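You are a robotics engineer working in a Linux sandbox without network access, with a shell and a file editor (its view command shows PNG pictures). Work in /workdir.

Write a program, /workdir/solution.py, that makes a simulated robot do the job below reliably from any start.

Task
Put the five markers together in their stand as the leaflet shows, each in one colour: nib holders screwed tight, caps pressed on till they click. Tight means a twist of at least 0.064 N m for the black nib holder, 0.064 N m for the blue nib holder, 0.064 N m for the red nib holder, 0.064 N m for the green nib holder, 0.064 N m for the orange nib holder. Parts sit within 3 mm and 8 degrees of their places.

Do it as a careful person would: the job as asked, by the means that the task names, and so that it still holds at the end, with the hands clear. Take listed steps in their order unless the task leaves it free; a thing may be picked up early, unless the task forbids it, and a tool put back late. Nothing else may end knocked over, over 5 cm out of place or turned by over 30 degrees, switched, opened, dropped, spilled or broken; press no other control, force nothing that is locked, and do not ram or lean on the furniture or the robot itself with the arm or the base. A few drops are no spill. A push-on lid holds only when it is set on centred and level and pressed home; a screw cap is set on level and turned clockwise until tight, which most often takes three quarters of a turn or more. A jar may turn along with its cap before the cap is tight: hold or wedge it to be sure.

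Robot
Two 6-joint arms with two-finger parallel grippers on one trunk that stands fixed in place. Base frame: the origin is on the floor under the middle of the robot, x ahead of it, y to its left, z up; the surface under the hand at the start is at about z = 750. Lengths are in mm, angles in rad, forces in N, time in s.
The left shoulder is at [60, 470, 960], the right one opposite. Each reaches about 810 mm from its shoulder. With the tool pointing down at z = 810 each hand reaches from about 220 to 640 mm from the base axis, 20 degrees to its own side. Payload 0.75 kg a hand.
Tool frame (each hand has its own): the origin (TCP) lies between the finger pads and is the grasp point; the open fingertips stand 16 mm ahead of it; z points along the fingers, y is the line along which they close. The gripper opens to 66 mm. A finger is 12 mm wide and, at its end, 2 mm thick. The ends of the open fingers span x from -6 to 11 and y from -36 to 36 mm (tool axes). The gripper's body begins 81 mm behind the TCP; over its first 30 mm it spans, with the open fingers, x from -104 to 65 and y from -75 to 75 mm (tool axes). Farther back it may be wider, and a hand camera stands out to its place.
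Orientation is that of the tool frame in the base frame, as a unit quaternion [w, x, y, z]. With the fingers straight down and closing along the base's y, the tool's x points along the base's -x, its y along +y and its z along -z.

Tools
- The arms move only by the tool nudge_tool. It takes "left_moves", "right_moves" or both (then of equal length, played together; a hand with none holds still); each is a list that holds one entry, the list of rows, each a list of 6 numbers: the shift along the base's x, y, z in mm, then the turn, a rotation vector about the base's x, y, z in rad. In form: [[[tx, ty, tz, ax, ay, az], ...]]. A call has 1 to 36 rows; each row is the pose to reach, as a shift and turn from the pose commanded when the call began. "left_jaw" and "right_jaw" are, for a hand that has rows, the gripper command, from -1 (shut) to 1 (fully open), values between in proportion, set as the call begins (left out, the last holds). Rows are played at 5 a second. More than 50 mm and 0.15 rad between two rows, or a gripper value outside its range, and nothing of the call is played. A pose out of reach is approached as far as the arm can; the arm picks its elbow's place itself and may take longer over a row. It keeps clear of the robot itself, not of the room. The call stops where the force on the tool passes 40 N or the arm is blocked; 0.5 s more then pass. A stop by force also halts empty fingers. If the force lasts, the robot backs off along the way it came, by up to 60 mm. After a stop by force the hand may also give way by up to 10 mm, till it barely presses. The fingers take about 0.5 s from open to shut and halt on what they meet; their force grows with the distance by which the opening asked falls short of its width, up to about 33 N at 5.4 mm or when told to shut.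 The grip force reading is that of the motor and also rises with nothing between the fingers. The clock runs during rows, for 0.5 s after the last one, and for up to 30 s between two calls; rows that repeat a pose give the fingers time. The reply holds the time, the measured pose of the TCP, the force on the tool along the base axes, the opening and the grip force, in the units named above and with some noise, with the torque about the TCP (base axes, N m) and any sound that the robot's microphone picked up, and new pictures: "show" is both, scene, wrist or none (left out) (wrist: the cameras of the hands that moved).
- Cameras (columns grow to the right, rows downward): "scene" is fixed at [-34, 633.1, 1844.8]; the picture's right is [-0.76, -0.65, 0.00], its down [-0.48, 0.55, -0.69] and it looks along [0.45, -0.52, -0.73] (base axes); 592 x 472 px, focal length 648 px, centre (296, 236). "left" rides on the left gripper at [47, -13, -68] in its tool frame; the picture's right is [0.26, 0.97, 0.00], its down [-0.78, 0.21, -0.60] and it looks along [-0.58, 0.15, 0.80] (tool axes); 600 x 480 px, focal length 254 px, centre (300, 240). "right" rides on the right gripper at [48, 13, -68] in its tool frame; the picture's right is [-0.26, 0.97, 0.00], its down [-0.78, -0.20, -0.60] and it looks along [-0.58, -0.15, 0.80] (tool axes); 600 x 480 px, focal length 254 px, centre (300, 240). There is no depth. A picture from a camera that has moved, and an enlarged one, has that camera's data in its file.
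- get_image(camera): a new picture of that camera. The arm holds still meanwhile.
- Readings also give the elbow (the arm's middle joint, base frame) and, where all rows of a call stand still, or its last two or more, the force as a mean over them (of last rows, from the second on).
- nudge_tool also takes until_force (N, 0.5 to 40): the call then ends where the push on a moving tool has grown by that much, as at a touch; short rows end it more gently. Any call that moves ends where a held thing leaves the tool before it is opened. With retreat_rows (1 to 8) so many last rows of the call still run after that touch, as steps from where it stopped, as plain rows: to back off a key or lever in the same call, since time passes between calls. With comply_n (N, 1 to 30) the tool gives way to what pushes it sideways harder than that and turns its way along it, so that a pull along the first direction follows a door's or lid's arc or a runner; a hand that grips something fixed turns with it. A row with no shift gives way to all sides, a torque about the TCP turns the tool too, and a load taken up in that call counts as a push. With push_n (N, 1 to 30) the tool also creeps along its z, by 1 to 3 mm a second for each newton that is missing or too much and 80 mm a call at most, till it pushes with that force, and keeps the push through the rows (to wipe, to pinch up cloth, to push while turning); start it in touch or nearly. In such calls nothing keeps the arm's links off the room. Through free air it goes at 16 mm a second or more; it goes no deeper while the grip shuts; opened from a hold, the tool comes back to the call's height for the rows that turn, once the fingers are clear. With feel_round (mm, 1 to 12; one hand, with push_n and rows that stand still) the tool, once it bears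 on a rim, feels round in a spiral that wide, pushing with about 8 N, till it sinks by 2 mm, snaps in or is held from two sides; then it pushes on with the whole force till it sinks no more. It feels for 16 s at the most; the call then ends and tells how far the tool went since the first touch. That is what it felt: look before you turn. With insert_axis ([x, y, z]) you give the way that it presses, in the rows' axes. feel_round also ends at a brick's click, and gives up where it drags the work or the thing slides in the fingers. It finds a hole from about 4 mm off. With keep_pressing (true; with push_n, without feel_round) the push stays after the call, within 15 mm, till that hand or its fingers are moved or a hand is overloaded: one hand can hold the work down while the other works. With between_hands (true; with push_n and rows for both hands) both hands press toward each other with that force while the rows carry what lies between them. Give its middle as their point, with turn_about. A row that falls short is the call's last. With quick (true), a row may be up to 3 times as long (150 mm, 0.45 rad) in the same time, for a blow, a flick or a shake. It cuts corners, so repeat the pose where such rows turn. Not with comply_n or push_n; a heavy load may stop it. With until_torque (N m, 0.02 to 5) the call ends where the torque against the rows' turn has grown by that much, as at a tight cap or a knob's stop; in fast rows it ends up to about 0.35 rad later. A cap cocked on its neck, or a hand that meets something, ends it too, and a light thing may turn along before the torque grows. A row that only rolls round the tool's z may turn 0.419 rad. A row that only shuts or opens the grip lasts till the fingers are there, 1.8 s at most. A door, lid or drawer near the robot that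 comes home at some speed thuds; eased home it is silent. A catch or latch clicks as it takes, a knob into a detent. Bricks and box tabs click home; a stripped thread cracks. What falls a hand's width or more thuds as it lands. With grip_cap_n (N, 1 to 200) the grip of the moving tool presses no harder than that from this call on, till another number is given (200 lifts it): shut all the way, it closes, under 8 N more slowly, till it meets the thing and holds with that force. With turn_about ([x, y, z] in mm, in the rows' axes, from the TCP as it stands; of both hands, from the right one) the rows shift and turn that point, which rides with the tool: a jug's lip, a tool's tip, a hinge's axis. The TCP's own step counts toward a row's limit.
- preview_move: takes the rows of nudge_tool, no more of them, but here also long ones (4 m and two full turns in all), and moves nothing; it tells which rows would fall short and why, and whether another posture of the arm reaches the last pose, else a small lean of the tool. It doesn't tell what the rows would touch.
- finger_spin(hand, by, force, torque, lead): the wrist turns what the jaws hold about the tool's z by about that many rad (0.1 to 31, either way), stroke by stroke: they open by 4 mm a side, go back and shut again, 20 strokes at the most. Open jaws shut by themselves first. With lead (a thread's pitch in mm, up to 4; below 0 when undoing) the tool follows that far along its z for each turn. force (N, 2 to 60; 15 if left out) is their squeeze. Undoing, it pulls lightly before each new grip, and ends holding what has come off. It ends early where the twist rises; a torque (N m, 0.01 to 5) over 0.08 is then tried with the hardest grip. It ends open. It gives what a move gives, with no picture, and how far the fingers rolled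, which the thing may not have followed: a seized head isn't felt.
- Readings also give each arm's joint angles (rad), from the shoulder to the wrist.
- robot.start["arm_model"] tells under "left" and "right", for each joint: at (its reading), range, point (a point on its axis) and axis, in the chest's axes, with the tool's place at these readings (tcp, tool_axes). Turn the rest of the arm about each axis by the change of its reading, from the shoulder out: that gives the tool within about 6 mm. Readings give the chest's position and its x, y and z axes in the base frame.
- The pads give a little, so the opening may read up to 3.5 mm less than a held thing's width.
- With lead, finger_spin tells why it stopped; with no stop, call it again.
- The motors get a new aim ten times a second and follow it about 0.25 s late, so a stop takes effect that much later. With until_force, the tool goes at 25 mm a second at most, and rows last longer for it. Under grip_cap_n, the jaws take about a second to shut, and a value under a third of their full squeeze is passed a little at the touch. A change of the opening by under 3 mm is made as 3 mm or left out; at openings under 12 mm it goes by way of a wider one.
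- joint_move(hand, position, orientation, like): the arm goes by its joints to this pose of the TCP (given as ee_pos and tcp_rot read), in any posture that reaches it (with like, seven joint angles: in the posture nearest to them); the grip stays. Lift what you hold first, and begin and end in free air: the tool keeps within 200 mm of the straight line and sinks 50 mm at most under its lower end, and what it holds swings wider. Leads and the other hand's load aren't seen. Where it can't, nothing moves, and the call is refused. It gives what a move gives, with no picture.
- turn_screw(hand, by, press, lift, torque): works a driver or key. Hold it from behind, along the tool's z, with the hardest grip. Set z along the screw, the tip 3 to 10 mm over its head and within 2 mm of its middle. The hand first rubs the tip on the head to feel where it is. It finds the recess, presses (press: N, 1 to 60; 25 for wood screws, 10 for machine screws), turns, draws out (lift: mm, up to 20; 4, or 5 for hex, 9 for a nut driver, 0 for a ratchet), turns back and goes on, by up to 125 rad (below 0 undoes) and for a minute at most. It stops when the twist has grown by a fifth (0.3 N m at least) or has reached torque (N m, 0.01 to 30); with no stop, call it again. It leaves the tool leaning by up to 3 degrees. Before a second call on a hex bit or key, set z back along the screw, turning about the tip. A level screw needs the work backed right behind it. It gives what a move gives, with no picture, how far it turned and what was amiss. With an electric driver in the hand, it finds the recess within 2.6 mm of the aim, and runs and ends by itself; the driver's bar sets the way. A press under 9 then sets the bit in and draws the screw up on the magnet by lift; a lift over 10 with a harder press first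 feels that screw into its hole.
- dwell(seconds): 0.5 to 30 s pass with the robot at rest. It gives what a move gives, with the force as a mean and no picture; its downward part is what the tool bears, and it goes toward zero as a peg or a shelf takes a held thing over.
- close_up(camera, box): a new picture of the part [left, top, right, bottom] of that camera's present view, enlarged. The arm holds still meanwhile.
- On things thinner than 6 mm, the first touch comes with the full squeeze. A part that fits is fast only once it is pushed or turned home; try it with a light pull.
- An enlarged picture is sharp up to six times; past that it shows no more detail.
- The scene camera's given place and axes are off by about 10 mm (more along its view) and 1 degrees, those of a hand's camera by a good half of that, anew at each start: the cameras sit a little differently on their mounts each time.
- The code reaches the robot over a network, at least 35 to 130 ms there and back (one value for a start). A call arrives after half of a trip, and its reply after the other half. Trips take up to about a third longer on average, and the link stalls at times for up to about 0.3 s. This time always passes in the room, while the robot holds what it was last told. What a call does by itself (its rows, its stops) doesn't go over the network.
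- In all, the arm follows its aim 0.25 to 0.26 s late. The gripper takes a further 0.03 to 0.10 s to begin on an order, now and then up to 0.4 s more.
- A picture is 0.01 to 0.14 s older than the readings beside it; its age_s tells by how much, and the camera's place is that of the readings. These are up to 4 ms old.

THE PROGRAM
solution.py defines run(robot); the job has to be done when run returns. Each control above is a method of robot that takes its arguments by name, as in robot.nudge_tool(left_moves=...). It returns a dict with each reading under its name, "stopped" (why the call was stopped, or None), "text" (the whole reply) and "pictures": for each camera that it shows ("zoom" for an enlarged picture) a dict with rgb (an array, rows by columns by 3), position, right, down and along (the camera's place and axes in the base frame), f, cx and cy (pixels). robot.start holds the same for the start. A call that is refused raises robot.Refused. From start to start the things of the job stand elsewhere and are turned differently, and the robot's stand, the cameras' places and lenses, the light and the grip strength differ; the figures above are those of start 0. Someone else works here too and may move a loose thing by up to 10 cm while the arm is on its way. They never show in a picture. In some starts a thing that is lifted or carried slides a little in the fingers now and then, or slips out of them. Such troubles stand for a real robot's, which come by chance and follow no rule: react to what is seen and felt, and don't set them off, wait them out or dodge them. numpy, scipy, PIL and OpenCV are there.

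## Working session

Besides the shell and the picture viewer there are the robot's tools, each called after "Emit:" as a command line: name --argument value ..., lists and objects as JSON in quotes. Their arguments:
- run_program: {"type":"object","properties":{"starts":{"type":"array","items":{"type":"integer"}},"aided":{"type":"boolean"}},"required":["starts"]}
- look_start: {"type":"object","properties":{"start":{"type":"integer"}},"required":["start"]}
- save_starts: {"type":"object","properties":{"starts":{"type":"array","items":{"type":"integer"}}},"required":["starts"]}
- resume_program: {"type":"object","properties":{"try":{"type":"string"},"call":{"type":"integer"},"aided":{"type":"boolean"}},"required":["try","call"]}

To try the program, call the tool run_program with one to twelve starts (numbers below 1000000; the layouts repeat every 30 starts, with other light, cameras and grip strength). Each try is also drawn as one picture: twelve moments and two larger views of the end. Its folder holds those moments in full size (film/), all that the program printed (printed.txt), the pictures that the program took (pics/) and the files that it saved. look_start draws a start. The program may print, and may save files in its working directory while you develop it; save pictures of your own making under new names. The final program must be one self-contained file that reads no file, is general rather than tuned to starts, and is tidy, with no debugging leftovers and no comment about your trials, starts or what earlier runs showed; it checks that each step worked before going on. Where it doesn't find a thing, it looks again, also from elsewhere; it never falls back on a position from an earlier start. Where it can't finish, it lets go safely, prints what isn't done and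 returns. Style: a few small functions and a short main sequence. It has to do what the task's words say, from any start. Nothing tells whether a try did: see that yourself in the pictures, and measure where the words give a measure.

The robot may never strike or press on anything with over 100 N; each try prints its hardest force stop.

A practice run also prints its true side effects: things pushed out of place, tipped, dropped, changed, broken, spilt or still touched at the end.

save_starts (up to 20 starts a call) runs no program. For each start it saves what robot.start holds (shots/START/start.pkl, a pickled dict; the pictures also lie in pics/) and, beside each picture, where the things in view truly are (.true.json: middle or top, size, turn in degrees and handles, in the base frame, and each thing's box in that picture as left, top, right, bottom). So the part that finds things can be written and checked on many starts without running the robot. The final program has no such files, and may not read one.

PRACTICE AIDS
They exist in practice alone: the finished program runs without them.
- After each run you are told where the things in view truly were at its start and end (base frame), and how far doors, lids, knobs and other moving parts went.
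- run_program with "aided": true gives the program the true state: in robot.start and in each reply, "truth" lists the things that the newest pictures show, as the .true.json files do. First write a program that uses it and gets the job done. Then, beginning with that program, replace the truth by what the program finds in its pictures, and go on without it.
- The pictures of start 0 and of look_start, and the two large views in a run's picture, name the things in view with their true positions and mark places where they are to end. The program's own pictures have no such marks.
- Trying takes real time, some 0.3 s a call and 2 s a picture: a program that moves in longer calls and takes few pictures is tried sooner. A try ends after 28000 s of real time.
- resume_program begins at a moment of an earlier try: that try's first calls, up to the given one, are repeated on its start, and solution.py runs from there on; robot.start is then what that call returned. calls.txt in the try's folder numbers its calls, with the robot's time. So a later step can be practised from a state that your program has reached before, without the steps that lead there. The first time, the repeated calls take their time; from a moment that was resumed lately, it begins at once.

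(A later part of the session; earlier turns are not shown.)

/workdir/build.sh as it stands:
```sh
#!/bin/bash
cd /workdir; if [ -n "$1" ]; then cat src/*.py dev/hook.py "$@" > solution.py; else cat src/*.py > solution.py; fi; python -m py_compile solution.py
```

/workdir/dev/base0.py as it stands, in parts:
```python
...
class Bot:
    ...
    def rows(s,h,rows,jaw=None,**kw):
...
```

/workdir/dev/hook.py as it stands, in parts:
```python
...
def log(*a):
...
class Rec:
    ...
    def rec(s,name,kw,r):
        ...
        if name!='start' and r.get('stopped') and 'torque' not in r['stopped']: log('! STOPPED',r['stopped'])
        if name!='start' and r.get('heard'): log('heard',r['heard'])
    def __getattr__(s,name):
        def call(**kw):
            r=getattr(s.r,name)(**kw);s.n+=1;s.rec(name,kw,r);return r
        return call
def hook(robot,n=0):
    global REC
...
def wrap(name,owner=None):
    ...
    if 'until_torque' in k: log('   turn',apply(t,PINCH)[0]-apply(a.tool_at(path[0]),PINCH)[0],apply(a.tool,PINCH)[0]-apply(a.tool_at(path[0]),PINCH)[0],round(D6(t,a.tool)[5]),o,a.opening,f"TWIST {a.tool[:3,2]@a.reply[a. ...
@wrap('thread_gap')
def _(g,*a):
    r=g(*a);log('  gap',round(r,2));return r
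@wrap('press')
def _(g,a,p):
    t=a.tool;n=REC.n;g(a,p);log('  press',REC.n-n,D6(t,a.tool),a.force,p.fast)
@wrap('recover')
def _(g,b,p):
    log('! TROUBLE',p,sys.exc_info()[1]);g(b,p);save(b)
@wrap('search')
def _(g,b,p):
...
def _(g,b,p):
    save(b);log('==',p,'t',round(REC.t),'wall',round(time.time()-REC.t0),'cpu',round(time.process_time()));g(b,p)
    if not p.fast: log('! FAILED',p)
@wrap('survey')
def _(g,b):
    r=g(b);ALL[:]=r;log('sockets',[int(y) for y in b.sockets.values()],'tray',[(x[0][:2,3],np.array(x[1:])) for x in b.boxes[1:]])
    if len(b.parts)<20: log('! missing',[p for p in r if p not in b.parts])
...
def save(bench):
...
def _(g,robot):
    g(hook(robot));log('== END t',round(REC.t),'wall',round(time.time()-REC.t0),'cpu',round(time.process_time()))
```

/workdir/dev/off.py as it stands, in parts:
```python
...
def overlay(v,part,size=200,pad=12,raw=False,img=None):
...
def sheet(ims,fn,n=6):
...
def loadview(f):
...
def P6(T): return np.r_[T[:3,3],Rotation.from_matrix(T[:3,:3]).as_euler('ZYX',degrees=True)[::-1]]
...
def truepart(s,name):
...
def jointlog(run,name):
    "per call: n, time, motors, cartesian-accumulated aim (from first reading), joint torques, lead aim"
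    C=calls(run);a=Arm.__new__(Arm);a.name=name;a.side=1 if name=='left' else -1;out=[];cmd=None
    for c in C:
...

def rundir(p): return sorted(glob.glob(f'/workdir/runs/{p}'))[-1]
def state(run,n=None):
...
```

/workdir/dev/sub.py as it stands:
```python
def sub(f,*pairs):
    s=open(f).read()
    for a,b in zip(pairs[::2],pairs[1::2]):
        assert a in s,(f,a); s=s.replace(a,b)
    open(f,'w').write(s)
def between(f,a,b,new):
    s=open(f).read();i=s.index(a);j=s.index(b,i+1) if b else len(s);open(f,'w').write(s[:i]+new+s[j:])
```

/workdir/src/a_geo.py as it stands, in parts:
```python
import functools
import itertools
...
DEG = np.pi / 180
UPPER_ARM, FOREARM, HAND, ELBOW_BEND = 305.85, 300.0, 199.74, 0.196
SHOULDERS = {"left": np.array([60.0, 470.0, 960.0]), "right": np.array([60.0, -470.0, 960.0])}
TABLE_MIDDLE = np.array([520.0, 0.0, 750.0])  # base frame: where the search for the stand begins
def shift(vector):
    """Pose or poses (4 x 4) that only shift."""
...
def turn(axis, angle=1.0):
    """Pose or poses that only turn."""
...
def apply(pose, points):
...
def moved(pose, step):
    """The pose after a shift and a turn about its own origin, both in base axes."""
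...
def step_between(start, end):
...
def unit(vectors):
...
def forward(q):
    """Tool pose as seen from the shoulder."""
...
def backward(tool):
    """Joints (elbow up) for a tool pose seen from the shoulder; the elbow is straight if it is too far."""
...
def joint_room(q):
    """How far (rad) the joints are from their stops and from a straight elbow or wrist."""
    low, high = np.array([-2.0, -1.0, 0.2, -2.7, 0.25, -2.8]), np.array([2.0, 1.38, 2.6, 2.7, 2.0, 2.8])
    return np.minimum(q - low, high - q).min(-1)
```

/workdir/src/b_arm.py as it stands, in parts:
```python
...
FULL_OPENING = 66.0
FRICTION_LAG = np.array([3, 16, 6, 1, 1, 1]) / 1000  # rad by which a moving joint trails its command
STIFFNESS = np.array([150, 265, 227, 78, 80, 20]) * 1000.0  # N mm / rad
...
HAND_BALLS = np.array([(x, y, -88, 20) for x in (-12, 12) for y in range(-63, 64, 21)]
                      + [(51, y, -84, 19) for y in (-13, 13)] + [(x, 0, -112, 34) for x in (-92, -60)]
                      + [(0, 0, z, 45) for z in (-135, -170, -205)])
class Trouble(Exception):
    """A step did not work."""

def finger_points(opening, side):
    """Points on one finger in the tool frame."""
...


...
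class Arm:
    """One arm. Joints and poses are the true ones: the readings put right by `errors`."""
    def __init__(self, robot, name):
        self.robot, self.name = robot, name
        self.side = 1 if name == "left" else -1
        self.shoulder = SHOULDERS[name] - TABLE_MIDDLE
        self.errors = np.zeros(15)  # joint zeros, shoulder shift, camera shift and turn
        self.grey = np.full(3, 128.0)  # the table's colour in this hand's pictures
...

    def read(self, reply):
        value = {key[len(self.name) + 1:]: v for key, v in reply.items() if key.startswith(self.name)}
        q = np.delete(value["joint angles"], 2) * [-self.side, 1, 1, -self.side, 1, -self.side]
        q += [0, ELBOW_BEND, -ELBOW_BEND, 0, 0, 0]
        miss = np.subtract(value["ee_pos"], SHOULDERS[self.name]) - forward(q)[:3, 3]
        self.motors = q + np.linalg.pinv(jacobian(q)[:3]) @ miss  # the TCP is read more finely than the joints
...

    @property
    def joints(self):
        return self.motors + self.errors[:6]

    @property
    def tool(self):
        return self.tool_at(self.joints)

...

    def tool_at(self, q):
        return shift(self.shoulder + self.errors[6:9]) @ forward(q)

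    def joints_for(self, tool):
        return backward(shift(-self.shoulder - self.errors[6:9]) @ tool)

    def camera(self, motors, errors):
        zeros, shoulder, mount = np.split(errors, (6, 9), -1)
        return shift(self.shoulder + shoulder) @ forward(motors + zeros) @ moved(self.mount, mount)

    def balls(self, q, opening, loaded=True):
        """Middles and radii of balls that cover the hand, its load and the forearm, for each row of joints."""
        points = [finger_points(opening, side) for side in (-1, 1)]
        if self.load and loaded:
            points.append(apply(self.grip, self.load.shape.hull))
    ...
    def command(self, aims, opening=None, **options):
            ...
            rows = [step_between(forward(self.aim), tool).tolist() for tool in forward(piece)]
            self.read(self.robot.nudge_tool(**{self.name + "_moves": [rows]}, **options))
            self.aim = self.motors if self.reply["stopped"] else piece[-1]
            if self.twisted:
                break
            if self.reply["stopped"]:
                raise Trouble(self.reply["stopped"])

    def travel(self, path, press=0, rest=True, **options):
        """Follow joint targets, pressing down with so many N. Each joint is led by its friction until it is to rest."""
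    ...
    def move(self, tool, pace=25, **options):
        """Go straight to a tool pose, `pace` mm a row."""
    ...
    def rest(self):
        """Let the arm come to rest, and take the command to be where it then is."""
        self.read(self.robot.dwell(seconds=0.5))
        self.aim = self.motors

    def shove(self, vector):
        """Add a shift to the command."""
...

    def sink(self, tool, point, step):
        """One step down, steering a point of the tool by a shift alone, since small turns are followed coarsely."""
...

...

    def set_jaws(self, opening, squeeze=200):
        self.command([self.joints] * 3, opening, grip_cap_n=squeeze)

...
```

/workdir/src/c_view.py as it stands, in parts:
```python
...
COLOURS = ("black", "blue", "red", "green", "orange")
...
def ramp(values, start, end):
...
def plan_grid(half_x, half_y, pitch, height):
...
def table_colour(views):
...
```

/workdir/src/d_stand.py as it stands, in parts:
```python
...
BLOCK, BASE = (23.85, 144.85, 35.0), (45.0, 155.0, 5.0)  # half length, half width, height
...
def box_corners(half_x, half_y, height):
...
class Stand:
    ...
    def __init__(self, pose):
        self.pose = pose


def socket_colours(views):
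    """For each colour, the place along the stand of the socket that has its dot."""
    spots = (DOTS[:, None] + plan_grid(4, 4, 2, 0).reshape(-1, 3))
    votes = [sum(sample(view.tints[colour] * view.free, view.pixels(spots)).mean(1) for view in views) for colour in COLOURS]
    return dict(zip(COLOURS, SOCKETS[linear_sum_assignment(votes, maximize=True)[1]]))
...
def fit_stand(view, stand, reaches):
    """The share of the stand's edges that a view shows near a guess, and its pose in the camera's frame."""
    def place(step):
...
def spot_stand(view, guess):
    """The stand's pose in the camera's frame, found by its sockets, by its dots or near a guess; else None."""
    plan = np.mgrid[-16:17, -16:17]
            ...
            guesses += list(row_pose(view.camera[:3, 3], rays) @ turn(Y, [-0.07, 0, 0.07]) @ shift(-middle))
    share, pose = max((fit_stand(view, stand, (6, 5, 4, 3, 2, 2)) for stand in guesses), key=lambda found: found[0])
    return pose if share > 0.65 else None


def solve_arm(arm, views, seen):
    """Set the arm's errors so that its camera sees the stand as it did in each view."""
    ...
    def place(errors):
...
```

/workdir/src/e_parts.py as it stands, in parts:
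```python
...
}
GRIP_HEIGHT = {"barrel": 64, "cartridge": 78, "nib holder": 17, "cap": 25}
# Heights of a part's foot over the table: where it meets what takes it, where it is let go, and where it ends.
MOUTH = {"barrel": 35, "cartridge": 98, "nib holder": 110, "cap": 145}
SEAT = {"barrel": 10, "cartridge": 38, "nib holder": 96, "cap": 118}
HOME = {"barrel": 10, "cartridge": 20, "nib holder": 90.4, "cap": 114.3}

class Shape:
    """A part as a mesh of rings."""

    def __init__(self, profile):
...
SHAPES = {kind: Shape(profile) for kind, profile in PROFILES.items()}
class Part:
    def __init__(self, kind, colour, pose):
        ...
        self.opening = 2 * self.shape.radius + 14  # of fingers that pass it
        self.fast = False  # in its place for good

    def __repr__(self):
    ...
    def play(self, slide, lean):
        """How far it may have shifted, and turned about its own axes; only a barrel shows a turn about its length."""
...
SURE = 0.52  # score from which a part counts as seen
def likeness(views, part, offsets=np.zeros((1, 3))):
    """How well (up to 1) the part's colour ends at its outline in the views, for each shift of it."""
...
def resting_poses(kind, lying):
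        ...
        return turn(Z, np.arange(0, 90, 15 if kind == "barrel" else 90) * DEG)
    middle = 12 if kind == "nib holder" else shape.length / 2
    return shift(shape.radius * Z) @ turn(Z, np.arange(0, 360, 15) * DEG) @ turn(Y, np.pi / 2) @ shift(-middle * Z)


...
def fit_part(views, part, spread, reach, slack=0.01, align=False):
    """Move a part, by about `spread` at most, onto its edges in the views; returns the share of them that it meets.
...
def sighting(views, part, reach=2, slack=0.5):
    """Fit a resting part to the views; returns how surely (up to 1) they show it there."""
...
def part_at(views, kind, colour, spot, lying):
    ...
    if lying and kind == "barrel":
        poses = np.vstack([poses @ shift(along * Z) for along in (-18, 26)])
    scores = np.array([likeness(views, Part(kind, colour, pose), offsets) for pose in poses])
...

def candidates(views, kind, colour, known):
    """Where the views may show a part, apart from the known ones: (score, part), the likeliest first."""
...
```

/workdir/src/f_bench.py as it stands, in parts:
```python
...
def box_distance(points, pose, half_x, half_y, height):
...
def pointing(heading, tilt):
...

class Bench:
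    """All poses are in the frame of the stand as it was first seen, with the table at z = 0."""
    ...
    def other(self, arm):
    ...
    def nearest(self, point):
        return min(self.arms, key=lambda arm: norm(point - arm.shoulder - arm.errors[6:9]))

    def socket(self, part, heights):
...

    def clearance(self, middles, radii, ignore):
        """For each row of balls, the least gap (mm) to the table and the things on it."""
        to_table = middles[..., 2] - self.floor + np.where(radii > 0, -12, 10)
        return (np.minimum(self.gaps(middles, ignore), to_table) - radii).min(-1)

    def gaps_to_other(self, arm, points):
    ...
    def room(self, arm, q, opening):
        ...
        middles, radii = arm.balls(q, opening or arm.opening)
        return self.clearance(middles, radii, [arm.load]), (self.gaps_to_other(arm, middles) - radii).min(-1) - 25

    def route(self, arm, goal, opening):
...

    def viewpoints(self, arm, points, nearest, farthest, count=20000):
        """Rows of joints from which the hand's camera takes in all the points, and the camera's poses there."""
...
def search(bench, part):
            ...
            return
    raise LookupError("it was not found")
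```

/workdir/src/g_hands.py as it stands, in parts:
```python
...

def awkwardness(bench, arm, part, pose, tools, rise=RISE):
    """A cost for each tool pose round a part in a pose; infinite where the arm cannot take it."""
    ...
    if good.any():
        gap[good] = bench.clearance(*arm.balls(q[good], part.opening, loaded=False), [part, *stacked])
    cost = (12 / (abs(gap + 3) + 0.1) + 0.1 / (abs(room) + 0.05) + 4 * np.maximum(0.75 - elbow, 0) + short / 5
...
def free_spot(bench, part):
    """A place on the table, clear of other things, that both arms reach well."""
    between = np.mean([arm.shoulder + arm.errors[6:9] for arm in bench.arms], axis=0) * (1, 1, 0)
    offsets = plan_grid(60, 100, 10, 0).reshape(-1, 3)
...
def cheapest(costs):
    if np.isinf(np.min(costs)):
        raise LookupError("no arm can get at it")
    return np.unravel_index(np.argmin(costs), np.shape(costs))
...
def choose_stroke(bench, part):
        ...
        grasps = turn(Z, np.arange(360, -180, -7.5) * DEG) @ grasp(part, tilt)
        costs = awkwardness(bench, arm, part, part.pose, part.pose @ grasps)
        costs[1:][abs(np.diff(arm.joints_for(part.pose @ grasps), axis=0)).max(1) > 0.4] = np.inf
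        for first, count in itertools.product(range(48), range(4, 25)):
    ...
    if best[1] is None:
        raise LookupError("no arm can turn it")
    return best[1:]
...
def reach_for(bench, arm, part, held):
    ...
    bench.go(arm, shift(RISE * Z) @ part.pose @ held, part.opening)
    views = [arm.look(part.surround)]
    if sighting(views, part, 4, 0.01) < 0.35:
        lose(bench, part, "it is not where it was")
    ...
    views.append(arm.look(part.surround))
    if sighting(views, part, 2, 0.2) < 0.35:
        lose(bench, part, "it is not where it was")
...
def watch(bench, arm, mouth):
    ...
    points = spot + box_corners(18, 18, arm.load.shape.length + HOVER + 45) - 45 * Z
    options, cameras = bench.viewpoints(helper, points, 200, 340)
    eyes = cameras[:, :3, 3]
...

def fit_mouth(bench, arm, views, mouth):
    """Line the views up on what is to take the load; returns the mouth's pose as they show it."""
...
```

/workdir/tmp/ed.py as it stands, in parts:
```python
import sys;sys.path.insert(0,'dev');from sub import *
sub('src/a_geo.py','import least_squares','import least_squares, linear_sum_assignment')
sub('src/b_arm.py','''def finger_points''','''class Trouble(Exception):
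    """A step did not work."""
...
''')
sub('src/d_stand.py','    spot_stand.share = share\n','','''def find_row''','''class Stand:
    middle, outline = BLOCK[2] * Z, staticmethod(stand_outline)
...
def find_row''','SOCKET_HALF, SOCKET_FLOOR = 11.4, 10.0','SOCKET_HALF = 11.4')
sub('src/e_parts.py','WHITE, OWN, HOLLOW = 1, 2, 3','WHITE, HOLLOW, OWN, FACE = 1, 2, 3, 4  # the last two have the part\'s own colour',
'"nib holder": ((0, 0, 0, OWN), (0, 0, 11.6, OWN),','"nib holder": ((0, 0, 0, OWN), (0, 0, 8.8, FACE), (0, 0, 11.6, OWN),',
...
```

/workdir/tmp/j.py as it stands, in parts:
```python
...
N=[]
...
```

```bash
cd /workdir && sed -n '370,404p' tmp/l.txt | cut -c1-100 | grep -v 'sighting 0\.[01]'; sed -n '470,472p' tmp/l.txt; ./lg 020_start5 | grep -A3 '#116'; grep 'press\|gap' tmp/l.txt | grep -v '#' | cut -c1-90; python - <<'E'
exec(open('/workdir/dev/off.py').read())
import itertools
ims=[]
for run in ('020_start5','020_start11'):
  d=rundir(run)
  for fn in sorted(glob.glob(d+'/fits/*')):
    f=pickle.load(open(fn,'rb'))
    if f['who']=='fit_mouth' and f['kind']=='barrel' and f['r']>.4:
        V=[]
        for n,c,fr in zip(f['n'],f['after'],f['free']):
            v=loadview(f'{d}/views/{n:04d}.pkl');v.camera=c;v.free=cv2.imdecode(fr,0);V.append(v)
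        p=Part('cartridge',f['colour'],f['p1']@shift(10*Z));z=p.pose[2,3];r=fit_part(V,p,p.play((1,1,2),.003),3)
        print(n,f['colour'],round(r,2),round(p.pose[2,3]-z,1),end='; ')
        if run[-1]=='5': ims+=[overlay(v,p,128,30) for v in V]
  print()
sheet(ims,'tmp/m.png',10)
E
```

```text
[1632] ! search red nib holder
[1642] #173 search 0.12 like -0.00 [-1.5 -0.4 0.2 -1.2 -0.7 0. ]
[1655] cand red nib holder 1s 0.43 [83.5 -291.2 19.9] axis[0.5 -0.8 -0. ]
[1696] cand red nib holder 1s
[1708] cand red nib holder 1s 0.51 [55.9 -336.4 12.7] axis[-0. -1. -0.]
[1728] #182 sighting 0.20 like 0.30 [1.9 2.1 -0.6 -2. -0.4 -2.9]
[1728] #183 sighting 0.26 like 0.30 [1.1 3.5 -0.6 3.5 0.9 2.4]
[1749] cand red nib holder 1s 0.51 [98.6 -260.9 15.6] axis[1. -0.2 -0.1]
[1789] cand red nib holder 1s 0.44 [126.8 -362.5 18.8] axis[0.5 -0.9 -0. ]
[1830] cand red nib holder 1s 0.54 [151.9 -172.3 16.3] axis[-0.1 1. -0.3]
[1839] #198 sighting 0.67 like 0.75 [-1.1 -0.3 0.9 -1.9 -1. -2.8]
[1839] #199 sighting 0.51 like 0.62 [0. -0.7 0.6 -4. -1.4 -3.4]
[1839] ! found [150.8 -172.6 17.2] axis[-0.1 1. -0.3]
[2148] ! search green nib holder
[2158] #223 search 0.88 like 0.81 [-0.7 0.7 -0.3 0.1 -0.1 -0. ]
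[2158] ! found [-7.8 -42.1 95.7]
[1283] #116 sighting 0.53 like 0.94 [-0.1 -0.4 -0.2 0. 0.6 -0. ]
[1283] ! found [35. -403. -1.]
[1283] grasp right tilt 40 q [-0.1 0.9 1.5 1.1 0.7 -2. ] cost [0.9] [35. -403. -1.]
[1286] #117 sighting 0.95 like 0.83 [-0. 0.1 -0.3 -0.1 -0.1 -0. ]
[916] gap 0.07
[2243] gap 0.31
[2339] gap -0.8
[2441] press 3 [1.6 -1.8 -2.8 -1.1 -0.2 0.7] [10.2 -3.4 14. ] True
[2478] press 3 [1.9 2.4 -1.5 1.1 -0.9 -0.1] [10. 6. 12.3] True
[2514] press 3 [1.9 1.8 -1.4 1.1 -0.6 -0.6] [8.1 4.4 14. ] True
353 black 0.18 1.3; 389 blue 0.24 -0.7; 426 red 0.24 -1.4; 463 green 0.09 0.9; 534 orange 0.15 0.0; 601 black 0.73 -0.1; 699 blue 0.78 -0.2; 847 red 0.91 -0.3; 976 green 0.77 -0.6; 1080 orange 0.87 -0.6; 
603 black 0.16 0.6; 639 blue 0.13 0.5; 677 red 0.22 2.3; 715 green 0.09 -0.0; 808 orange 0.1 -1.9; 848 black 0.87 -0.3; 938 blue 0.41 0.1; 2132 green 0.89 -0.1; 2263 orange 0.82 -0.5; 
```

View /workdir/tmp/m.png

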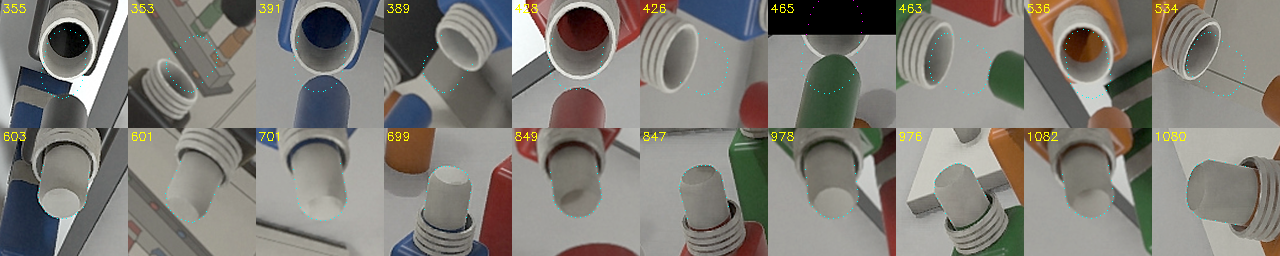

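```bash
cd /workdir && cp -r src tmp/src020 && python - <<'E'
exec(open('dev/sub.py').read())
sub('src/a_geo.py','np.array([-2.0, -1.0, 0.2, -2.7','np.array([-2.0, -1.0, 0.33, -2.7')
f='src/b_arm.py'
sub(f,'[(51, y, -84, 19) for y in (-13, 13)]','[(51, y, -84, 27) for y in (-13, 13)]',
 'np.array([3, 16, 6, 1, 1, 1])','np.array([3, 15, 7, 1, 1, 1])',
 '''    def read(self, reply):
''','''    def call(self, name, **arguments):
        try:
            self.read(getattr(self.robot, name)(**arguments))
        except self.robot.Refused as refusal:
            raise Trouble(refusal) from None

    def read(self, reply):
''','''    def tool_at(self, q):
        return shift(self.shoulder + self.errors[6:9]) @ forward(q)

    def joints_for(self, tool):
        return backward(shift(-self.shoulder - self.errors[6:9]) @ tool)

    def camera(self, motors, errors):
        zeros, shoulder, mount = np.split(errors, (6, 9), -1)
        return shift(self.shoulder + shoulder) @ forward(motors + zeros) @ moved(self.mount, mount)
''','''    def tool_at(self, q):
        return shift(self.shoulder) @ forward(q)

    def joints_for(self, tool):
        return backward(shift(-self.shoulder) @ tool)

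    def camera(self, motors, errors):
        zeros, shoulder, mount = np.split(errors, (6, 9), -1)
        return shift(SHOULDERS[self.name] - TABLE_MIDDLE + shoulder) @ forward(motors + zeros) @ moved(self.mount, mount)

    def miss(self, tool, point):
        """From a point of the tool to where it would be in the given pose."""
        return (apply(tool, point) - apply(self.tool, point))[0]
''','''        self.shoulder = SHOULDERS[name] - TABLE_MIDDLE
''','','''    @property
    def joints(self):''','''    @property
    def shoulder(self):
        return SHOULDERS[self.name] - TABLE_MIDDLE + self.errors[6:9]

    @property
    def joints(self):''','''            self.read(self.robot.nudge_tool(**{self.name + "_moves": [rows]}, **options))
            self.aim = self.motors if self.reply["stopped"] else piece[-1]
            if self.twisted:
                break
            if self.reply["stopped"]:
                raise Trouble(self.reply["stopped"])
''','''            self.call("nudge_tool", **{self.name + "_moves": [rows]}, **options)
            if self.reply["stopped"] or "out of reach" in self.reply["text"]:
                self.aim = self.motors
                if self.twisted:
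                    return
                raise Trouble(self.reply["stopped"] or "a pose was out of reach")
            self.aim = piece[-1]
''','self.read(self.robot.dwell(seconds=0.5))','self.call("dwell", seconds=0.5)')
between(f,'    def sink(','    def set_jaws','''    def elbow_way(self, tool):
        """The level direction that moves the elbow the same way as going down to a tool pose does."""
        wrist = apply(tool, -HAND * Z)[0] - self.shoulder
        return -np.sign(wrist[2]) * unit(wrist * (1, 1, 0))

    def sink(self, tool, point, step):
        """One step down, steering a point of the tool toward its place in a pose.

        It steers by shifts alone, since small turns are followed coarsely, and never reverses the elbow, which sticks.
        """
        steer, way = np.clip(0.5 * self.miss(tool, point), -1.2, 1.2) * (1, 1, 0), self.elbow_way(tool)
        wrist = apply(self.tool, -HAND * Z)[0] - self.shoulder
        steer -= way * min(steer @ way + step * abs(wrist[2]) / norm(wrist[:2]), 0)
        self.shove(steer - step * Z)

    def lower(self, tool, point, step=3):
        """Go on down until a point of the tool is as low as in the given pose; says whether nothing blocked it."""
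        asked = height = -self.miss(tool, point)[2]
        while 1 < height < asked + 12:
            down = np.clip(height, 2, step)
            self.sink(tool, point, down)
            asked, height = asked - down, -self.miss(tool, point)[2]
        return height <= 1

    def descend(self, tool, point):
        """Come down to a tool pose with the joints' slack taken up; says whether it got there."""
        sideways = unit(np.cross(Z, tool[:3, 3] - self.shoulder))
        start = self.joints_for(shift(17 * Z - 2 * sideways - 3 * self.elbow_way(tool)) @ tool)
        run_up = np.array([3, 8, 8 * np.sign(self.elbow_way(tool) @ np.cross(Z, sideways)), 0, 0, 0]) / 1000
        self.travel([start - run_up, start - run_up, start], rest=False)
        return self.lower(tool, point)

''')
sub(f,'''    def set_jaws''','''    def unlock(self):
        """If the elbow or the wrist has passed through straight, bring it back by a move of the joints."""
        if min(self.joints[2], self.joints[4]) < 0.1:
            wrist = apply(self.tool, -HAND * Z)[0] - self.shoulder
            q = backward(shift(0.8 * wrist + 150 * Z) @ turn(Z, self.joints[0]) @ turn(Y, np.pi - 0.5) @ shift(HAND * Z))
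            like = np.insert((q - ELBOW_OFFSET) * self.signs, 2, 0)
            self.call("joint_move", hand=self.name, position=(SHOULDERS[self.name] + forward(q)[:3, 3]).tolist(),
                      orientation=np.roll(Rotation.from_matrix(forward(q)[:3, :3]).as_quat(), 1).tolist(), like=like.tolist())
            self.aim = self.motors

    def set_jaws''','''        q = np.delete(value["joint angles"], 2) * [-self.side, 1, 1, -self.side, 1, -self.side]
        q += [0, ELBOW_BEND, -ELBOW_BEND, 0, 0, 0]
''','''        q = np.delete(value["joint angles"], 2) * self.signs + ELBOW_OFFSET
''','''        self.side = 1 if name == "left" else -1
''','''        self.side = 1 if name == "left" else -1
        self.signs = np.array([-self.side, 1, 1, -self.side, 1, -self.side])  # of the joints' readings
''')
sub('src/a_geo.py','UPPER_ARM, FOREARM, HAND, ELBOW_BEND = 305.85, 300.0, 199.74, 0.196\n','UPPER_ARM, FOREARM, HAND = 305.85, 300.0, 199.74\nELBOW_OFFSET = np.array([0, 0.196, -0.196, 0, 0, 0])  # the upper arm is cranked\n')
sub('dev/off.py',"a.side=1 if name=='left' else -1;","a.side=1 if name=='left' else -1;a.signs=np.array([-a.side,1,1,-a.side,1,-a.side]);")

sub('src/d_stand.py','''    """The stand's pose in the camera's frame, found by its sockets, by its dots or near a guess; else None."""''','''    """The best fit of the stand, begun from its sockets, from its dots and from a guess."""''',
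'''    share, pose = max((fit_stand(view, stand, (6, 5, 4, 3, 2, 2)) for stand in guesses), key=lambda found: found[0])
    return pose if share > 0.65 else None
''','''    return max((fit_stand(view, stand, (6, 5, 4, 3, 2, 2)) for stand in guesses), key=lambda found: found[0])
''')

f='src/f_bench.py'
sub(f,'''SIGHT = ''','''TRUNK = 400, 900, 100  # the robot's body; its front is 140 mm ahead of the shoulders
TABLE = plan_grid(280, 480, 40, 25).reshape(-1, 3) + (20, 20, 0)  # where parts may be
SIGHT = ''','''class Bench:''','''def in_sight(cameras, points):
    """For each hand camera's pose, which points it shows clear of the fingers."""
    seen = apply(inv(cameras), points)
    return (abs(seen[..., :2] + (0, 0.52) * seen[..., 2:]) < (1.0, 0.33) * seen[..., 2:]).all(-1)


class Bench:''','norm(point - arm.shoulder - arm.errors[6:9])','norm(point - arm.shoulder)',
'''    def clearance(self, middles, radii, ignore):
        """For each row of balls, the least gap (mm) to the table and the things on it."""
        to_table = middles[..., 2] - self.floor + np.where(radii > 0, -12, 10)
        return (np.minimum(self.gaps(middles, ignore), to_table) - radii).min(-1)
''','''    def clearance(self, arm, middles, radii, ignore):
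        """For each row of an arm's balls, the least gap (mm) to the table, the things on it and the robot's body."""
        to_table = middles[..., 2] - self.floor + np.where(radii > 0, -5, 10)
        to_trunk = box_distance(middles, shift((arm.shoulder[0] + 140 - TRUNK[0]) * X), *TRUNK)
        return (np.min([self.gaps(middles, ignore), to_table, to_trunk], axis=0) - radii).min(-1)
''','''        return self.clearance(middles, radii, [arm.load]), (self.gaps_to_other(arm, middles) - radii).min(-1) - 25
''','''        return self.clearance(arm, middles, radii, [arm.load]), (self.gaps_to_other(arm, middles) - radii).min(-1) - 25
''')
between(f,'    def viewpoints(',None,'''    def viewpoints(self, arm, aims, nearest, farthest, count=20000):
        """Rows of joints from which the hand's camera faces one of the aims, and the camera's poses there."""
        heading, tilt, roll, distance = self.random.uniform((-np.pi, 0, -np.pi, nearest),
                                                            (np.pi, 80 * DEG, np.pi, farthest), (count, 4)).T
        cameras = (shift(self.random.choice(aims, count)) @ pointing(heading, tilt) @ turn(Z, roll)
                   @ shift(np.outer(-distance, Z)) @ inv(SIGHT))
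        q = arm.joints_for(cameras @ inv(moved(arm.mount, arm.errors[9:])))
        good = (joint_room(q) > 0.1) & (q[:, 2] > 0.6)
        return q[good], cameras[good]

    def views_of(self, arm, points, nearest, farthest):
        """The viewpoints that take in all the points."""
        q, cameras = self.viewpoints(arm, [points.mean(0)], nearest, farthest)
        good = in_sight(cameras, points).all(1)
        return q[good], cameras[good]

    def blocked(self, arm, eyes, points):
        """For each eye, how much (0 to 1) the things and the other arm are in the way of seeing its point."""
        passed = points + unit(eyes - points) * np.arange(35, 150, 12)[:, None, None]
        return ramp(np.minimum(self.gaps(passed, []), self.gaps_to_other(arm, passed)).min(0), 16, 2)

    def go_to_best(self, arm, options, costs):
        """Go to the cheapest of the given joints that leaves room round the arm; says whether there was one."""
        for batch in np.array_split(options[np.argsort(costs)], len(options) // 100 + 1) if len(options) else ():
            for q in batch[np.min(self.room(arm, batch, FULL_OPENING), axis=0) > 25][:5]:
                path, tight = self.route(arm, q, FULL_OPENING)
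                if tight < 5:
                    arm.travel(path, opening=FULL_OPENING)
                    return True
        return False


# ---------------------------------------------------------------- looking round

def calibrate(bench, arm):
    """Find the arm's errors from pictures of the stand taken in unlike postures; returns the pictures."""
    views, seen, tried = [], [], []
    for _ in range(24):
        aim = bench.random.uniform(-1, 1, 3) * (80, 200, 0) if tried and not views else 0
        options, cameras = bench.views_of(arm, box_corners(*BLOCK) + aim, *((170, 280) if views else (280, 340)))
        eyes = cameras[:, :3, 3]
        costs = 4 * np.maximum(eyes[:, 0] + 20, 0) + np.maximum(170 - eyes[:, 2], 0)
        if views:
            costs -= 20 * cdist(options, tried + arm.errors[:6], w=(4, 4, 4, 1, 2, 1)).min(1)
        else:
            costs -= 200 * abs(cameras[:, 1, 0]) + eyes[:, 2]
        bench.go_to_best(arm, options, costs)
        tried.append(arm.motors)
        view = arm.look()
        share, stand = spot_stand(view, bench.stand)
        if share > 0.65:
            views.append(view)
            seen.append(stand)
            solve_arm(arm, views, seen)
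        if len(views) == 8:
            arm.grey[:] = table_colour(views)
            return views
    raise Trouble("the stand was not found")


def look_over(bench, points, count):
    """Up to `count` pictures from each hand that show its share of the points from above and from unlike sides."""
    views = []
    for arm in bench.arms:
        own = np.array([point for point in points if bench.nearest(point) is arm])
        if len(own) < len(points) / 4:
            continue
        bench.park(bench.other(arm))
        options, cameras = (rows[:700] for rows in bench.viewpoints(arm, own, 200, 340))
        worth = view_worth(bench, cameras, own)
        sights = unit(cameras[:, None, :3, 3] - own)
        for _ in range(count):
            bench.go_to_best(arm, options, worth.sum(1) * (0.03 * abs(options - arm.joints).sum(1) - 1))
            views.append(arm.look())
            alike = (sights * unit(views[-1].camera[:3, 3] - own)).sum(2)
            worth *= 1 - view_worth(bench, views[-1].camera[None], own) * (0.4 + 0.6 * ramp(alike, 0.7, 1))
    return views


def view_worth(bench, cameras, points):
    """How well (0 to 1) each camera pose shows each point."""
    rays = cameras[:, None, :3, 3] - points
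    worth = in_sight(cameras, points) * ramp(norm(rays, axis=2), 520, 260) * ramp(unit(rays)[..., 2], 0.3, 0.7)
    passed = (points + unit(rays) * np.array([40, 80, 160])[:, None, None, None])[:, worth > 0]
    worth[worth > 0] *= bench.gaps(passed, []).min(0) > 0
    return worth


def look_closely(bench, points, count, steepness=0.75):
    """Enlarged pictures of some points from unlike sides."""
    views, middle = [], points.mean(0)
    arm = bench.nearest(middle)
    bench.park(bench.other(arm))
    options, cameras = bench.views_of(arm, points, 130, 330)
    eyes = cameras[:, :3, 3]
    sights = unit(eyes - middle)
    costs = (3 * abs(sights[:, 2] - steepness) + norm(eyes - middle, axis=1) / 200 + ramp(eyes[:, 0], 120, 220)
             + 2 * bench.blocked(arm, eyes, middle))
    for _ in range(count):
        if not bench.go_to_best(arm, options, costs + 0.15 * abs(options - arm.joints).sum(1)):
            raise Trouble("there is no place to look from")
        views.append(arm.look(points))
        costs += 3 * np.maximum(sights @ unit(views[-1].camera[:3, 3] - middle) - 0.5, 0)
    return views


def inspect(bench, part):
    """Look closely at where a part is thought to be, and see which way round it is; says whether it is there."""
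    views, poses = look_closely(bench, part.surround, 3), [part.pose]
    if part.kind in ("cap", "cartridge") or not part.upright:
        poses.append(part.pose @ shift(COLOURED_LENGTH[part.kind] * Z) @ turn(X, np.pi))
    trials = [Part(part.kind, part.colour, pose) for pose in poses]
    scores = [sighting(views, trial, 3) for trial in trials]
    part.pose = trials[np.argmax(scores)].pose
    return max(scores) > SURE


def recognise(bench, part, views):
    """Find a part in the views and make sure of it; says whether it was found."""
    tried = []
    for _, found in candidates(views, part.kind, part.colour, bench.parts):
        if len(tried) < 3 and all(norm(found.middle - middle) > 10 for middle in tried):
            tried.append(found.middle)
            if inspect(bench, found):
                part.pose = found.pose
                bench.parts.append(part)
                return True
    return False


def survey(bench, parts):
    """Calibrate the arms, look the table over and note where the parts are."""
    views, bench.parts = [], []
    for arm in bench.arms:
        bench.park(bench.other(arm))
        arm.errors[6:9] = bench.other(arm).errors[6:9]
        views += calibrate(bench, arm)
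    bench.sockets = socket_colours(views)
    views += look_over(bench, TABLE[TABLE[:, 0] > -190], 10)
    for part in parts:
        for score, found in candidates(views, part.kind, part.colour, bench.parts)[:1]:
            if score > SURE and found.upright:
                part.pose = found.pose
                bench.parts.append(part)
    for part in parts:
        if part not in bench.parts:
            recognise(bench, part, views)
    feet = np.array([part.pose[:3, 3] for part in bench.parts if part.shape.length > 60 and 3 < part.pose[2, 3] < 8])
    if len(feet):
        low, high = feet.min(0)[:2] - (25, 35), feet.max(0)[:2] + (25, 35)
        bench.boxes.append((shift((*(low + high) / 2, 0)), *(high - low) / 2, 25))  # the tray that they stand in
    bench.floor = 0


def find_stand(bench):
    """See where the stand is now; what is in it has gone with it."""
    arm = min(bench.arms, key=lambda arm: (arm.load is not None, norm(arm.shoulder)))
    bench.park(bench.other(arm))
    options, cameras = bench.views_of(arm, apply(bench.stand, box_corners(*BASE)), 240, 340)
    for _ in range(3):
        bench.go_to_best(arm, options, bench.random.uniform(0, 80, len(options)) - cameras[:, 2, 3])
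        view = arm.look()
        share, seen = spot_stand(view, bench.stand)
        if share > 0.45:
            stand = moved(np.eye(4), step_between(np.eye(4), view.camera @ seen) * (1, 1, 0, 0, 0, 1))
            for part in filter(bench.in_stand, bench.parts):
                part.pose = stand @ inv(bench.stand) @ part.pose
            bench.stand = stand
            return


def height_over_place(bench, part):
    """Look at a part's place in the stand; returns how far above it the part sits, or None if it is not there."""
    barrel = Part("barrel", part.colour, None)
    barrel.pose, part.pose = bench.socket(barrel, HOME), bench.socket(part, HOME)
    views = look_closely(bench, np.vstack([part.surround, barrel.surround]).clip((-np.inf, -np.inf, 45)), 2, 0.55)
    under = Stand(bench.stand) if part.kind == "barrel" else barrel
    home = inv(under.pose) @ part.pose
    fit_part(views, under, under.play((0.5, 0.5, 0.1), 0.02), 4, 1.5, align=True)
    trials = [Part(part.kind, part.colour, under.pose @ home @ shift(lift * Z)) for lift in (0, 4, 8)]
    shares = [fit_part(views, trial, trial.play((0.7, 0.7, 2), 0.02), 2) for trial in trials]
    part.pose = trials[np.argmax(shares)].pose
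    return (part.pose - under.pose @ home)[2, 3] if max(shares) > 0.45 else None


def search(bench, part):
    """Look for a part, first where it was last and then farther and farther off."""
    last = part.middle[:2]
    if norm(last - bench.socket(part, HOME)[:2, 3]) < 25:
        find_stand(bench)
        if any(height_over_place(bench, part) is not None for _ in range(2)):
            bench.parts.append(part)
            return
    for reach, count in ((120, 4), (280, 7), (np.inf, 12)):
        if recognise(bench, part, look_over(bench, TABLE[norm(TABLE[:, :2] - last, axis=1) < reach], count)):
            return
    raise LookupError("it was not found")
''')
sub('src/d_stand.py','''        self.pose = pose
''','''        self.pose = pose

    @staticmethod
    def play(*_):
        """It is the mark that views are lined up on, so it may only have turned a little."""
        return 0.01, 0.01, 0.01, 0.002, 0.002, 0.01
''')
sub('src/e_parts.py','GRIP_HEIGHT =','COLOURED_LENGTH = {"barrel": 80, "cartridge": 78, "nib holder": 24, "cap": 39}\nGRIP_HEIGHT =',
'''    middle = 12 if kind == "nib holder" else shape.length / 2
    return shift(shape.radius * Z) @ turn(Z, np.arange(0, 360, 15) * DEG) @ turn(Y, np.pi / 2) @ shift(-middle * Z)''',
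'''    return (shift(shape.radius * Z) @ turn(Z, np.arange(0, 360, 15) * DEG) @ turn(Y, np.pi / 2)
            @ shift(-COLOURED_LENGTH[kind] / 2 * Z))''','for along in (-18, 26)','for along in (-22, 22)',
'''        self.fast = False  # in its place for good
''','''        self.fast = kind in ("barrel", "cartridge")  # needs no screwing or pressing (any more)
        self.done = False  # fast, and seen in its place
''')

f='src/g_hands.py'
sub(f,'rise=RISE):','rise=RISE, margin=0):','bench.clearance(*arm.balls(q[good], part.opening, loaded=False), [part, *stacked])','bench.clearance(arm, *arm.balls(q[good], part.opening, loaded=False), [part, *stacked]) - margin',
'[arm.shoulder + arm.errors[6:9] for arm','[arm.shoulder for arm',
'costs = awkwardness(bench, arm, part, part.pose, part.pose @ grasps)\n        costs[1:]','costs = awkwardness(bench, arm, part, part.pose, part.pose @ grasps, margin=4)\n        costs[1:]',
'''    views = [arm.look(part.surround)]
    if sighting(views, part, 4, 0.01) < 0.35:''','''    views, offsets = [arm.look(part.surround)], plan_grid(8, 8, 2, 0).reshape(-1, 3)
    part.pose = shift(offsets[np.argmax(likeness(views, part, offsets) - 0.01 * norm(offsets, axis=1))]) @ part.pose
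    if sighting(views, part, 3, 0.01) < 0.4:''','sighting(views, part, 2, 0.2) < 0.35','sighting(views, part, 2, 0.2) < 0.4',
'bench.viewpoints(helper, points, 200, 340)','bench.views_of(helper, points, 200, 340)')
between(f,'def fit_mouth',None,'''def fit_mouth(bench, part, views, mouth):
    """Line the views up on what is to take a part; returns the mouth's pose as they show it."""
    under = Stand(bench.stand)
    if part.kind != "barrel":
        under = Part("nib holder" if part.kind == "cap" else "barrel", part.colour, None)
        under.pose = bench.socket(under, HOME)
    before = under.pose
    if fit_part(views, under, under.play((0.5, 0.5, 0.1), 0.02), 4, 1.5, align=True) < 0.4:
        find_stand(bench)
        raise Trouble("its place is not where it was")
    return under.pose @ inv(before) @ mouth


def fit_load(arm, views, slack):
    """Measure how the load sits in the fingers now; says whether it was made out."""
    part, trials = arm.load, []
    for slide, swing in itertools.product((0, -6, 6, -12), (0, -0.12, 0.12, -0.25, 0.25)):
        part.pose = shift(slide * Z) @ arm.tool @ shift(PINCH) @ turn(Y, swing) @ shift(-PINCH) @ arm.grip
        share = fit_part(views, part, part.play(2, 0.05), 4, slack)
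        trials.append((np.sqrt(share * max(likeness(views, part)[0], 0)), part.pose))
        if trials[-1][0] > 0.6:
            break
    score, part.pose = max(trials, key=lambda trial: trial[0])
    if score > 0.42:
        arm.grip = inv(arm.tool) @ part.pose
    return score > 0.42


def hover(bench, arm, pose):
    """Bring the load over a pose; returns pictures of it there."""
    bench.go(arm, shift(HOVER * Z) @ pose @ inv(arm.grip))
    arm.load.pose = arm.tool @ arm.grip
    return watch(bench, arm, pose)


def set_down(bench, arm, pose):
    fit_load(arm, hover(bench, arm, pose), (0.01, 2))
    arm.descend(shift(2 * Z) @ pose @ inv(arm.grip), arm.grip[:3, 3])
    arm.shove(-4 * Z)
    arm.load.pose = pose
    let_go(arm, arm.load)


def insert(bench, arm, pose):
    """Put the load into or onto what takes it. A push from the tilted hand drifts outward, so it aims a little short."""
    part = arm.load
    depth = MOUTH[part.kind] - SEAT[part.kind]
    views = hover(bench, arm, shift(depth * Z) @ pose)
    mouth = fit_mouth(bench, part, views, shift(depth * Z) @ pose)
    if not fit_load(arm, views, 0.01):
        raise Trouble("it was not made out in the fingers")
    foot, tool = arm.grip[:3, 3], mouth @ inv(arm.grip)
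    if not (arm.descend(shift(Z) @ tool, foot) and arm.lower(shift(-3 * Z) @ tool, foot)
            and arm.lower(shift((2 - depth) * Z) @ tool, foot, 3 + depth / 10)):
        raise Trouble("it did not go in")
    arm.shove(-5 * Z)
    part.pose = pose if part.kind == "nib holder" else shift((HOME[part.kind] - SEAT[part.kind]) * Z) @ pose
    if part.kind == "cap":
        press(arm, part)
    let_go(arm, part)


def put(bench, arm):
    """Put the load in its place in the stand, or down on the table for a better grasp."""
    pose, final = choose_stop(bench, arm)
    (insert if final else set_down)(bench, arm, pose)


# ---------------------------------------------------------------- screwing and pressing

TWIST, SCREW_GRIP = 0.1, 26  # N m at which a stroke ends; N with which the fingers slip only well above that


def press(arm, part):
    """Push the cap in the fingers down until it is heard to click."""
    tool = arm.tool
    for _ in range(16):
        part.fast = any(sound in str(arm.reply.get("heard")) for sound in ("snap", "click"))
        if part.fast or arm.force[2] > 32:
            break
        arm.sink(tool, PINCH, 4)


def screw(bench, part):
    """Turn a nib holder clockwise, stroke by stroke, until it withstands the twist twice running."""
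    part.pose = shift((SEAT[part.kind] - 2 - part.pose[2, 3]) * Z) @ part.pose
    arm, grasps = choose_stroke(bench, part)
    reach_for(bench, arm, part, grasps[0])
    part.pose = moved(np.eye(4), np.r_[part.pose[:2, 3], HOME[part.kind], 0, 0, step_between(np.eye(4), part.pose)[5]])
    stroke, stalls = arm.joints_for(shift(2 * Z) @ part.pose @ grasps), 0
    for _ in range(2 + 220 // len(stroke)):
        if not squeeze(arm, part, SCREW_GRIP):
            raise Trouble("the fingers missed it")
        arm.travel(stroke[1:], press=3, until_torque=TWIST)
        stalls = stalls + 1 if arm.twisted else 0
        arm.set_jaws(part.opening)
        part.fast = stalls == 2
        if part.fast:
            break
        arm.travel(stroke[np.argmin(norm(stroke - arm.joints, axis=1))::-1])
        if norm(arm.miss(arm.tool_at(stroke[0]), PINCH) / (5, 5, 8)) > 1:
            raise Trouble("the hand did not get back round it")
        arm.aim = (arm.aim + arm.motors) / 2
    let_go(arm, part)


def fasten(bench, part):
    if part.kind == "nib holder":
        screw(bench, part)
    else:
        arm, held = choose_grasp(bench, part)
        reach_for(bench, arm, part, held)
        if squeeze(arm, part):
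            press(arm, part)
        let_go(arm, part)


def check(bench, part):
    """See that a part sits in its place."""
    height = height_over_place(bench, part)
    if height is None:
        lose(bench, part, "it is not in its place")
    part.done = height < LEEWAY[part.kind]
    part.fast = part.done


# ---------------------------------------------------------------- the job

def recover(bench):
    """After a step that failed: note what the fingers have lost, and get the hands out of the way."""
    for arm in bench.arms:
        with contextlib.suppress(Trouble):
            arm.rest()
            if arm.load:
                arm.load.pose = arm.tool @ arm.grip
                if not squeeze(arm, arm.load):
                    bench.parts.remove(arm.load)
                    arm.load = None
            if not arm.load and arm.opening < 25:
                arm.set_jaws(max(arm.opening, 12) + 14)
            if arm.tool[2, 3] < 190:
                arm.travel([arm.joints - (0, 0.02 * k, 0, 0, 0, 0) for k in range(1, 5)])
            arm.unlock()


def next_step(bench, part):
    """Do what brings a part nearer to its place, whatever state it is in."""
    holders = [arm for arm in bench.arms if arm.load is part]
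    if holders:
        put(bench, holders[0])
    elif part not in bench.parts:
        search(bench, part)
    elif not bench.in_stand(part):
        pick(bench, part)
    elif not part.fast:
        fasten(bench, part)
    else:
        check(bench, part)


def attempt(bench, step, *arguments):
    """Take a step, and recover if it fails; says whether it worked."""
    try:
        step(bench, *arguments)
    except Trouble:
        recover(bench)
        return False
    return True


def unload(bench, arm):
    """Set down what a hand still holds, as it is held, on a free spot."""
    tool = pointing(arm.joints[0], np.arccos(-arm.tool[2, 2]))
    tool = shift(free_spot(bench, arm.load) - apply(tool @ arm.grip, arm.load.shape.hull)[:, 2].min() * Z) @ tool
    bench.go(arm, shift(HOVER * Z) @ tool)
    arm.descend(tool, PINCH)
    arm.load.pose = arm.tool @ arm.grip
    let_go(arm, arm.load)


def fit_in(bench, part):
    """Bring one part to its place, or leave it with the hands empty."""
    with contextlib.suppress(Hopeless):
        for _ in range(24):
            if not part.done:
                attempt(bench, next_step, part)
    for arm in bench.arms * 3:
        if arm.load:
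            attempt(bench, unload, arm)


def assemble(bench, parts):
    """The leaflet's steps in order. The middle socket comes first, so that the hands never reach over a taller marker."""
    parts.sort(key=lambda part: (list(SHAPES).index(part.kind), abs(bench.sockets[part.colour])))
    for part in parts * 2:
        if not part.done and all(other.done for other in parts[:parts.index(part)] if other.colour == part.colour):
            fit_in(bench, part)


def run(robot):
    bench = Bench(robot)
    parts = [Part(kind, colour, np.eye(4)) for kind in SHAPES for colour in COLOURS]
    if any(attempt(bench, survey, parts) for _ in range(3)):
        assemble(bench, parts)
    for arm in bench.arms * 2:
        attempt(bench, Bench.park, arm)
    left = [str(part) for part in parts if not part.done]
    print("Not done: " + ", ".join(left) if left else "All five markers are assembled.")
''')
sub(f,'raise LookupError("no arm can get','raise Hopeless("no arm can get','raise LookupError("no arm can turn','raise Hopeless("no arm can turn',
 ' A push from the tilted hand drifts outward, so it aims a little short.','',
 'arm.travel([arm.joints - (0, 0.02 * k, 0, 0, 0, 0) for k in range(1, 5)])','arm.move(shift(45 * Z) @ arm.tool, 12)')
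sub('src/f_bench.py','LookupError','Hopeless')
sub('src/b_arm.py','''def finger_points''','''class Hopeless(Exception):
    """There is no way to go on with a part as things stand."""


def finger_points''')
sub('src/a_geo.py','import functools','import contextlib\nimport functools')
sub('src/e_parts.py','''

class Shape:''','''LEEWAY = {"barrel": 2.5, "cartridge": 2.5, "nib holder": 1.2, "cap": 1.5}  # how far above that it may be seen


class Shape:''')
f='dev/hook.py'
between(f,"@wrap('thread_gap')","@wrap('press')","""@wrap('height_over_place')
def _(g,*a):
    r=g(*a);log('  gap',a[1],r);return r
@wrap('find_stand')
def _(g,b):
    g(b);log('! stand',P6(b.stand))
@wrap('spot_stand')
def _(g,*a):
    r=g(*a)
    if r[0]<.75: log('  spot',r[0])
    return r
""")
between(f,"@wrap('recover')","@wrap('search')","""class Enough(BaseException): pass
NT=[0];LIMIT=[9,3600]
@wrap('recover')
def _(g,b):
    log('! TROUBLE',sys.exc_info()[1]);g(b);save(b);NT[0]+=1
    if NT[0]>=LIMIT[0]: raise Enough
""")
sub(f,"if not p.fast: log('! FAILED',p)","if not p.done: log('! FAILED',p)","def _(g,b):\n    r=g(b);ALL[:]=r;","def _(g,b,r):\n    ALL[:]=r;g(b,r);",
"    g(hook(robot));log(","    with contextlib.suppress(Enough): g(hook(robot))\n    log(",
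"s.rec(name,kw,r);return r","s.rec(name,kw,r)\n            if s.t>LIMIT[1]: raise Enough\n            return r",
"        if name!='start' and r.get('heard')","        if 'out of reach' in r['text']: log('! REACH',r['text'].split('can: ')[1].split(chr(10))[0])\n        if name!='start' and r.get('heard')")
E
./build.sh dev/full.py; cat > tmp/t1.py <<'E'
exec(open('/workdir/dev/off.py').read())
class Ideal:
    Refused=KeyError
def fake(b):
    def command(self,aims,opening=None,**k):
        self.aim=self.motors=np.array(aims)[-1]-self.errors[:6];self.opening=opening or self.opening;self.reply={'stopped':None}
    Arm.command=command
    class V: pass
    def look(self,around=None):
        v=V();v.camera=self.camera(self.motors,self.errors);return v
    Arm.look=look
if __name__=='__main__':
    b=state('020_start11');fake(b);P=b.parts;b.parts=[];b.floor=100;t=time.time()
    V=look_over(b,TABLE[TABLE[:,0]>-190],10);print(time.time()-t)
    w=view_worth(b,np.array([v.camera for v in V]),TABLE).sum(0).reshape(14,-1)
    for r in w[::-1]: print(''.join(str(min(9,int(round(x)))) for x in r[::-1]))
    b.parts=P;p=truepart(11,'red nib holder');t=time.time();print([np.int32(v.camera[:3,3]-p.middle) for v in look_closely(b,p.surround,3)],time.time()-t)
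E
python tmp/t1.py
```

```text
0.6460440158843994
022212100000000000011111
122222210000000011111211
121223322221112012112211
222222232232123112222111
224432222233233123222122
234423132223233243332222
233333323323234234322331
243323322322224334423322
232233322222344533323222
224234443213443333323332
222133333222342223322333
112122233122122212222233
011001000001111112222010
001000000000011110111000
[array([-112,  -87,  171], dtype=int32), array([-112,  -87,  171], dtype=int32), array([-156,   78,  199], dtype=int32)] 0.23428702354431152
```

```bash
cd /workdir && python - <<'E'
exec(open('dev/sub.py').read())
sub('src/f_bench.py','costs += 3 * np.maximum(sights @ unit(views[-1].camera[:3, 3] - middle) - 0.5, 0)','costs += 4 * ramp(sights @ unit(views[-1].camera[:3, 3] - middle), 0.4, 1) ** 2','> -190], 10)','> -190], 12)')
E
cat > sm <<'E'
#!/bin/bash
for d in /workdir/runs/${1}*; do echo "#### $(basename $d)"; sed -E 's/  +/ /g; s/([0-9]\.[0-9]{2})[0-9]+/\1/g; s/\[ /[/g' $d/log.txt | awk '/==/{h=$0; if($0~/END/) print; next} /!|thud/{if(h)print substr(h,1,index(h," t ")); h=""; print}' | cut -c1-${2:-120}; done
E
chmod +x sm; ./build.sh dev/full.py
```

```text
(no output)
```

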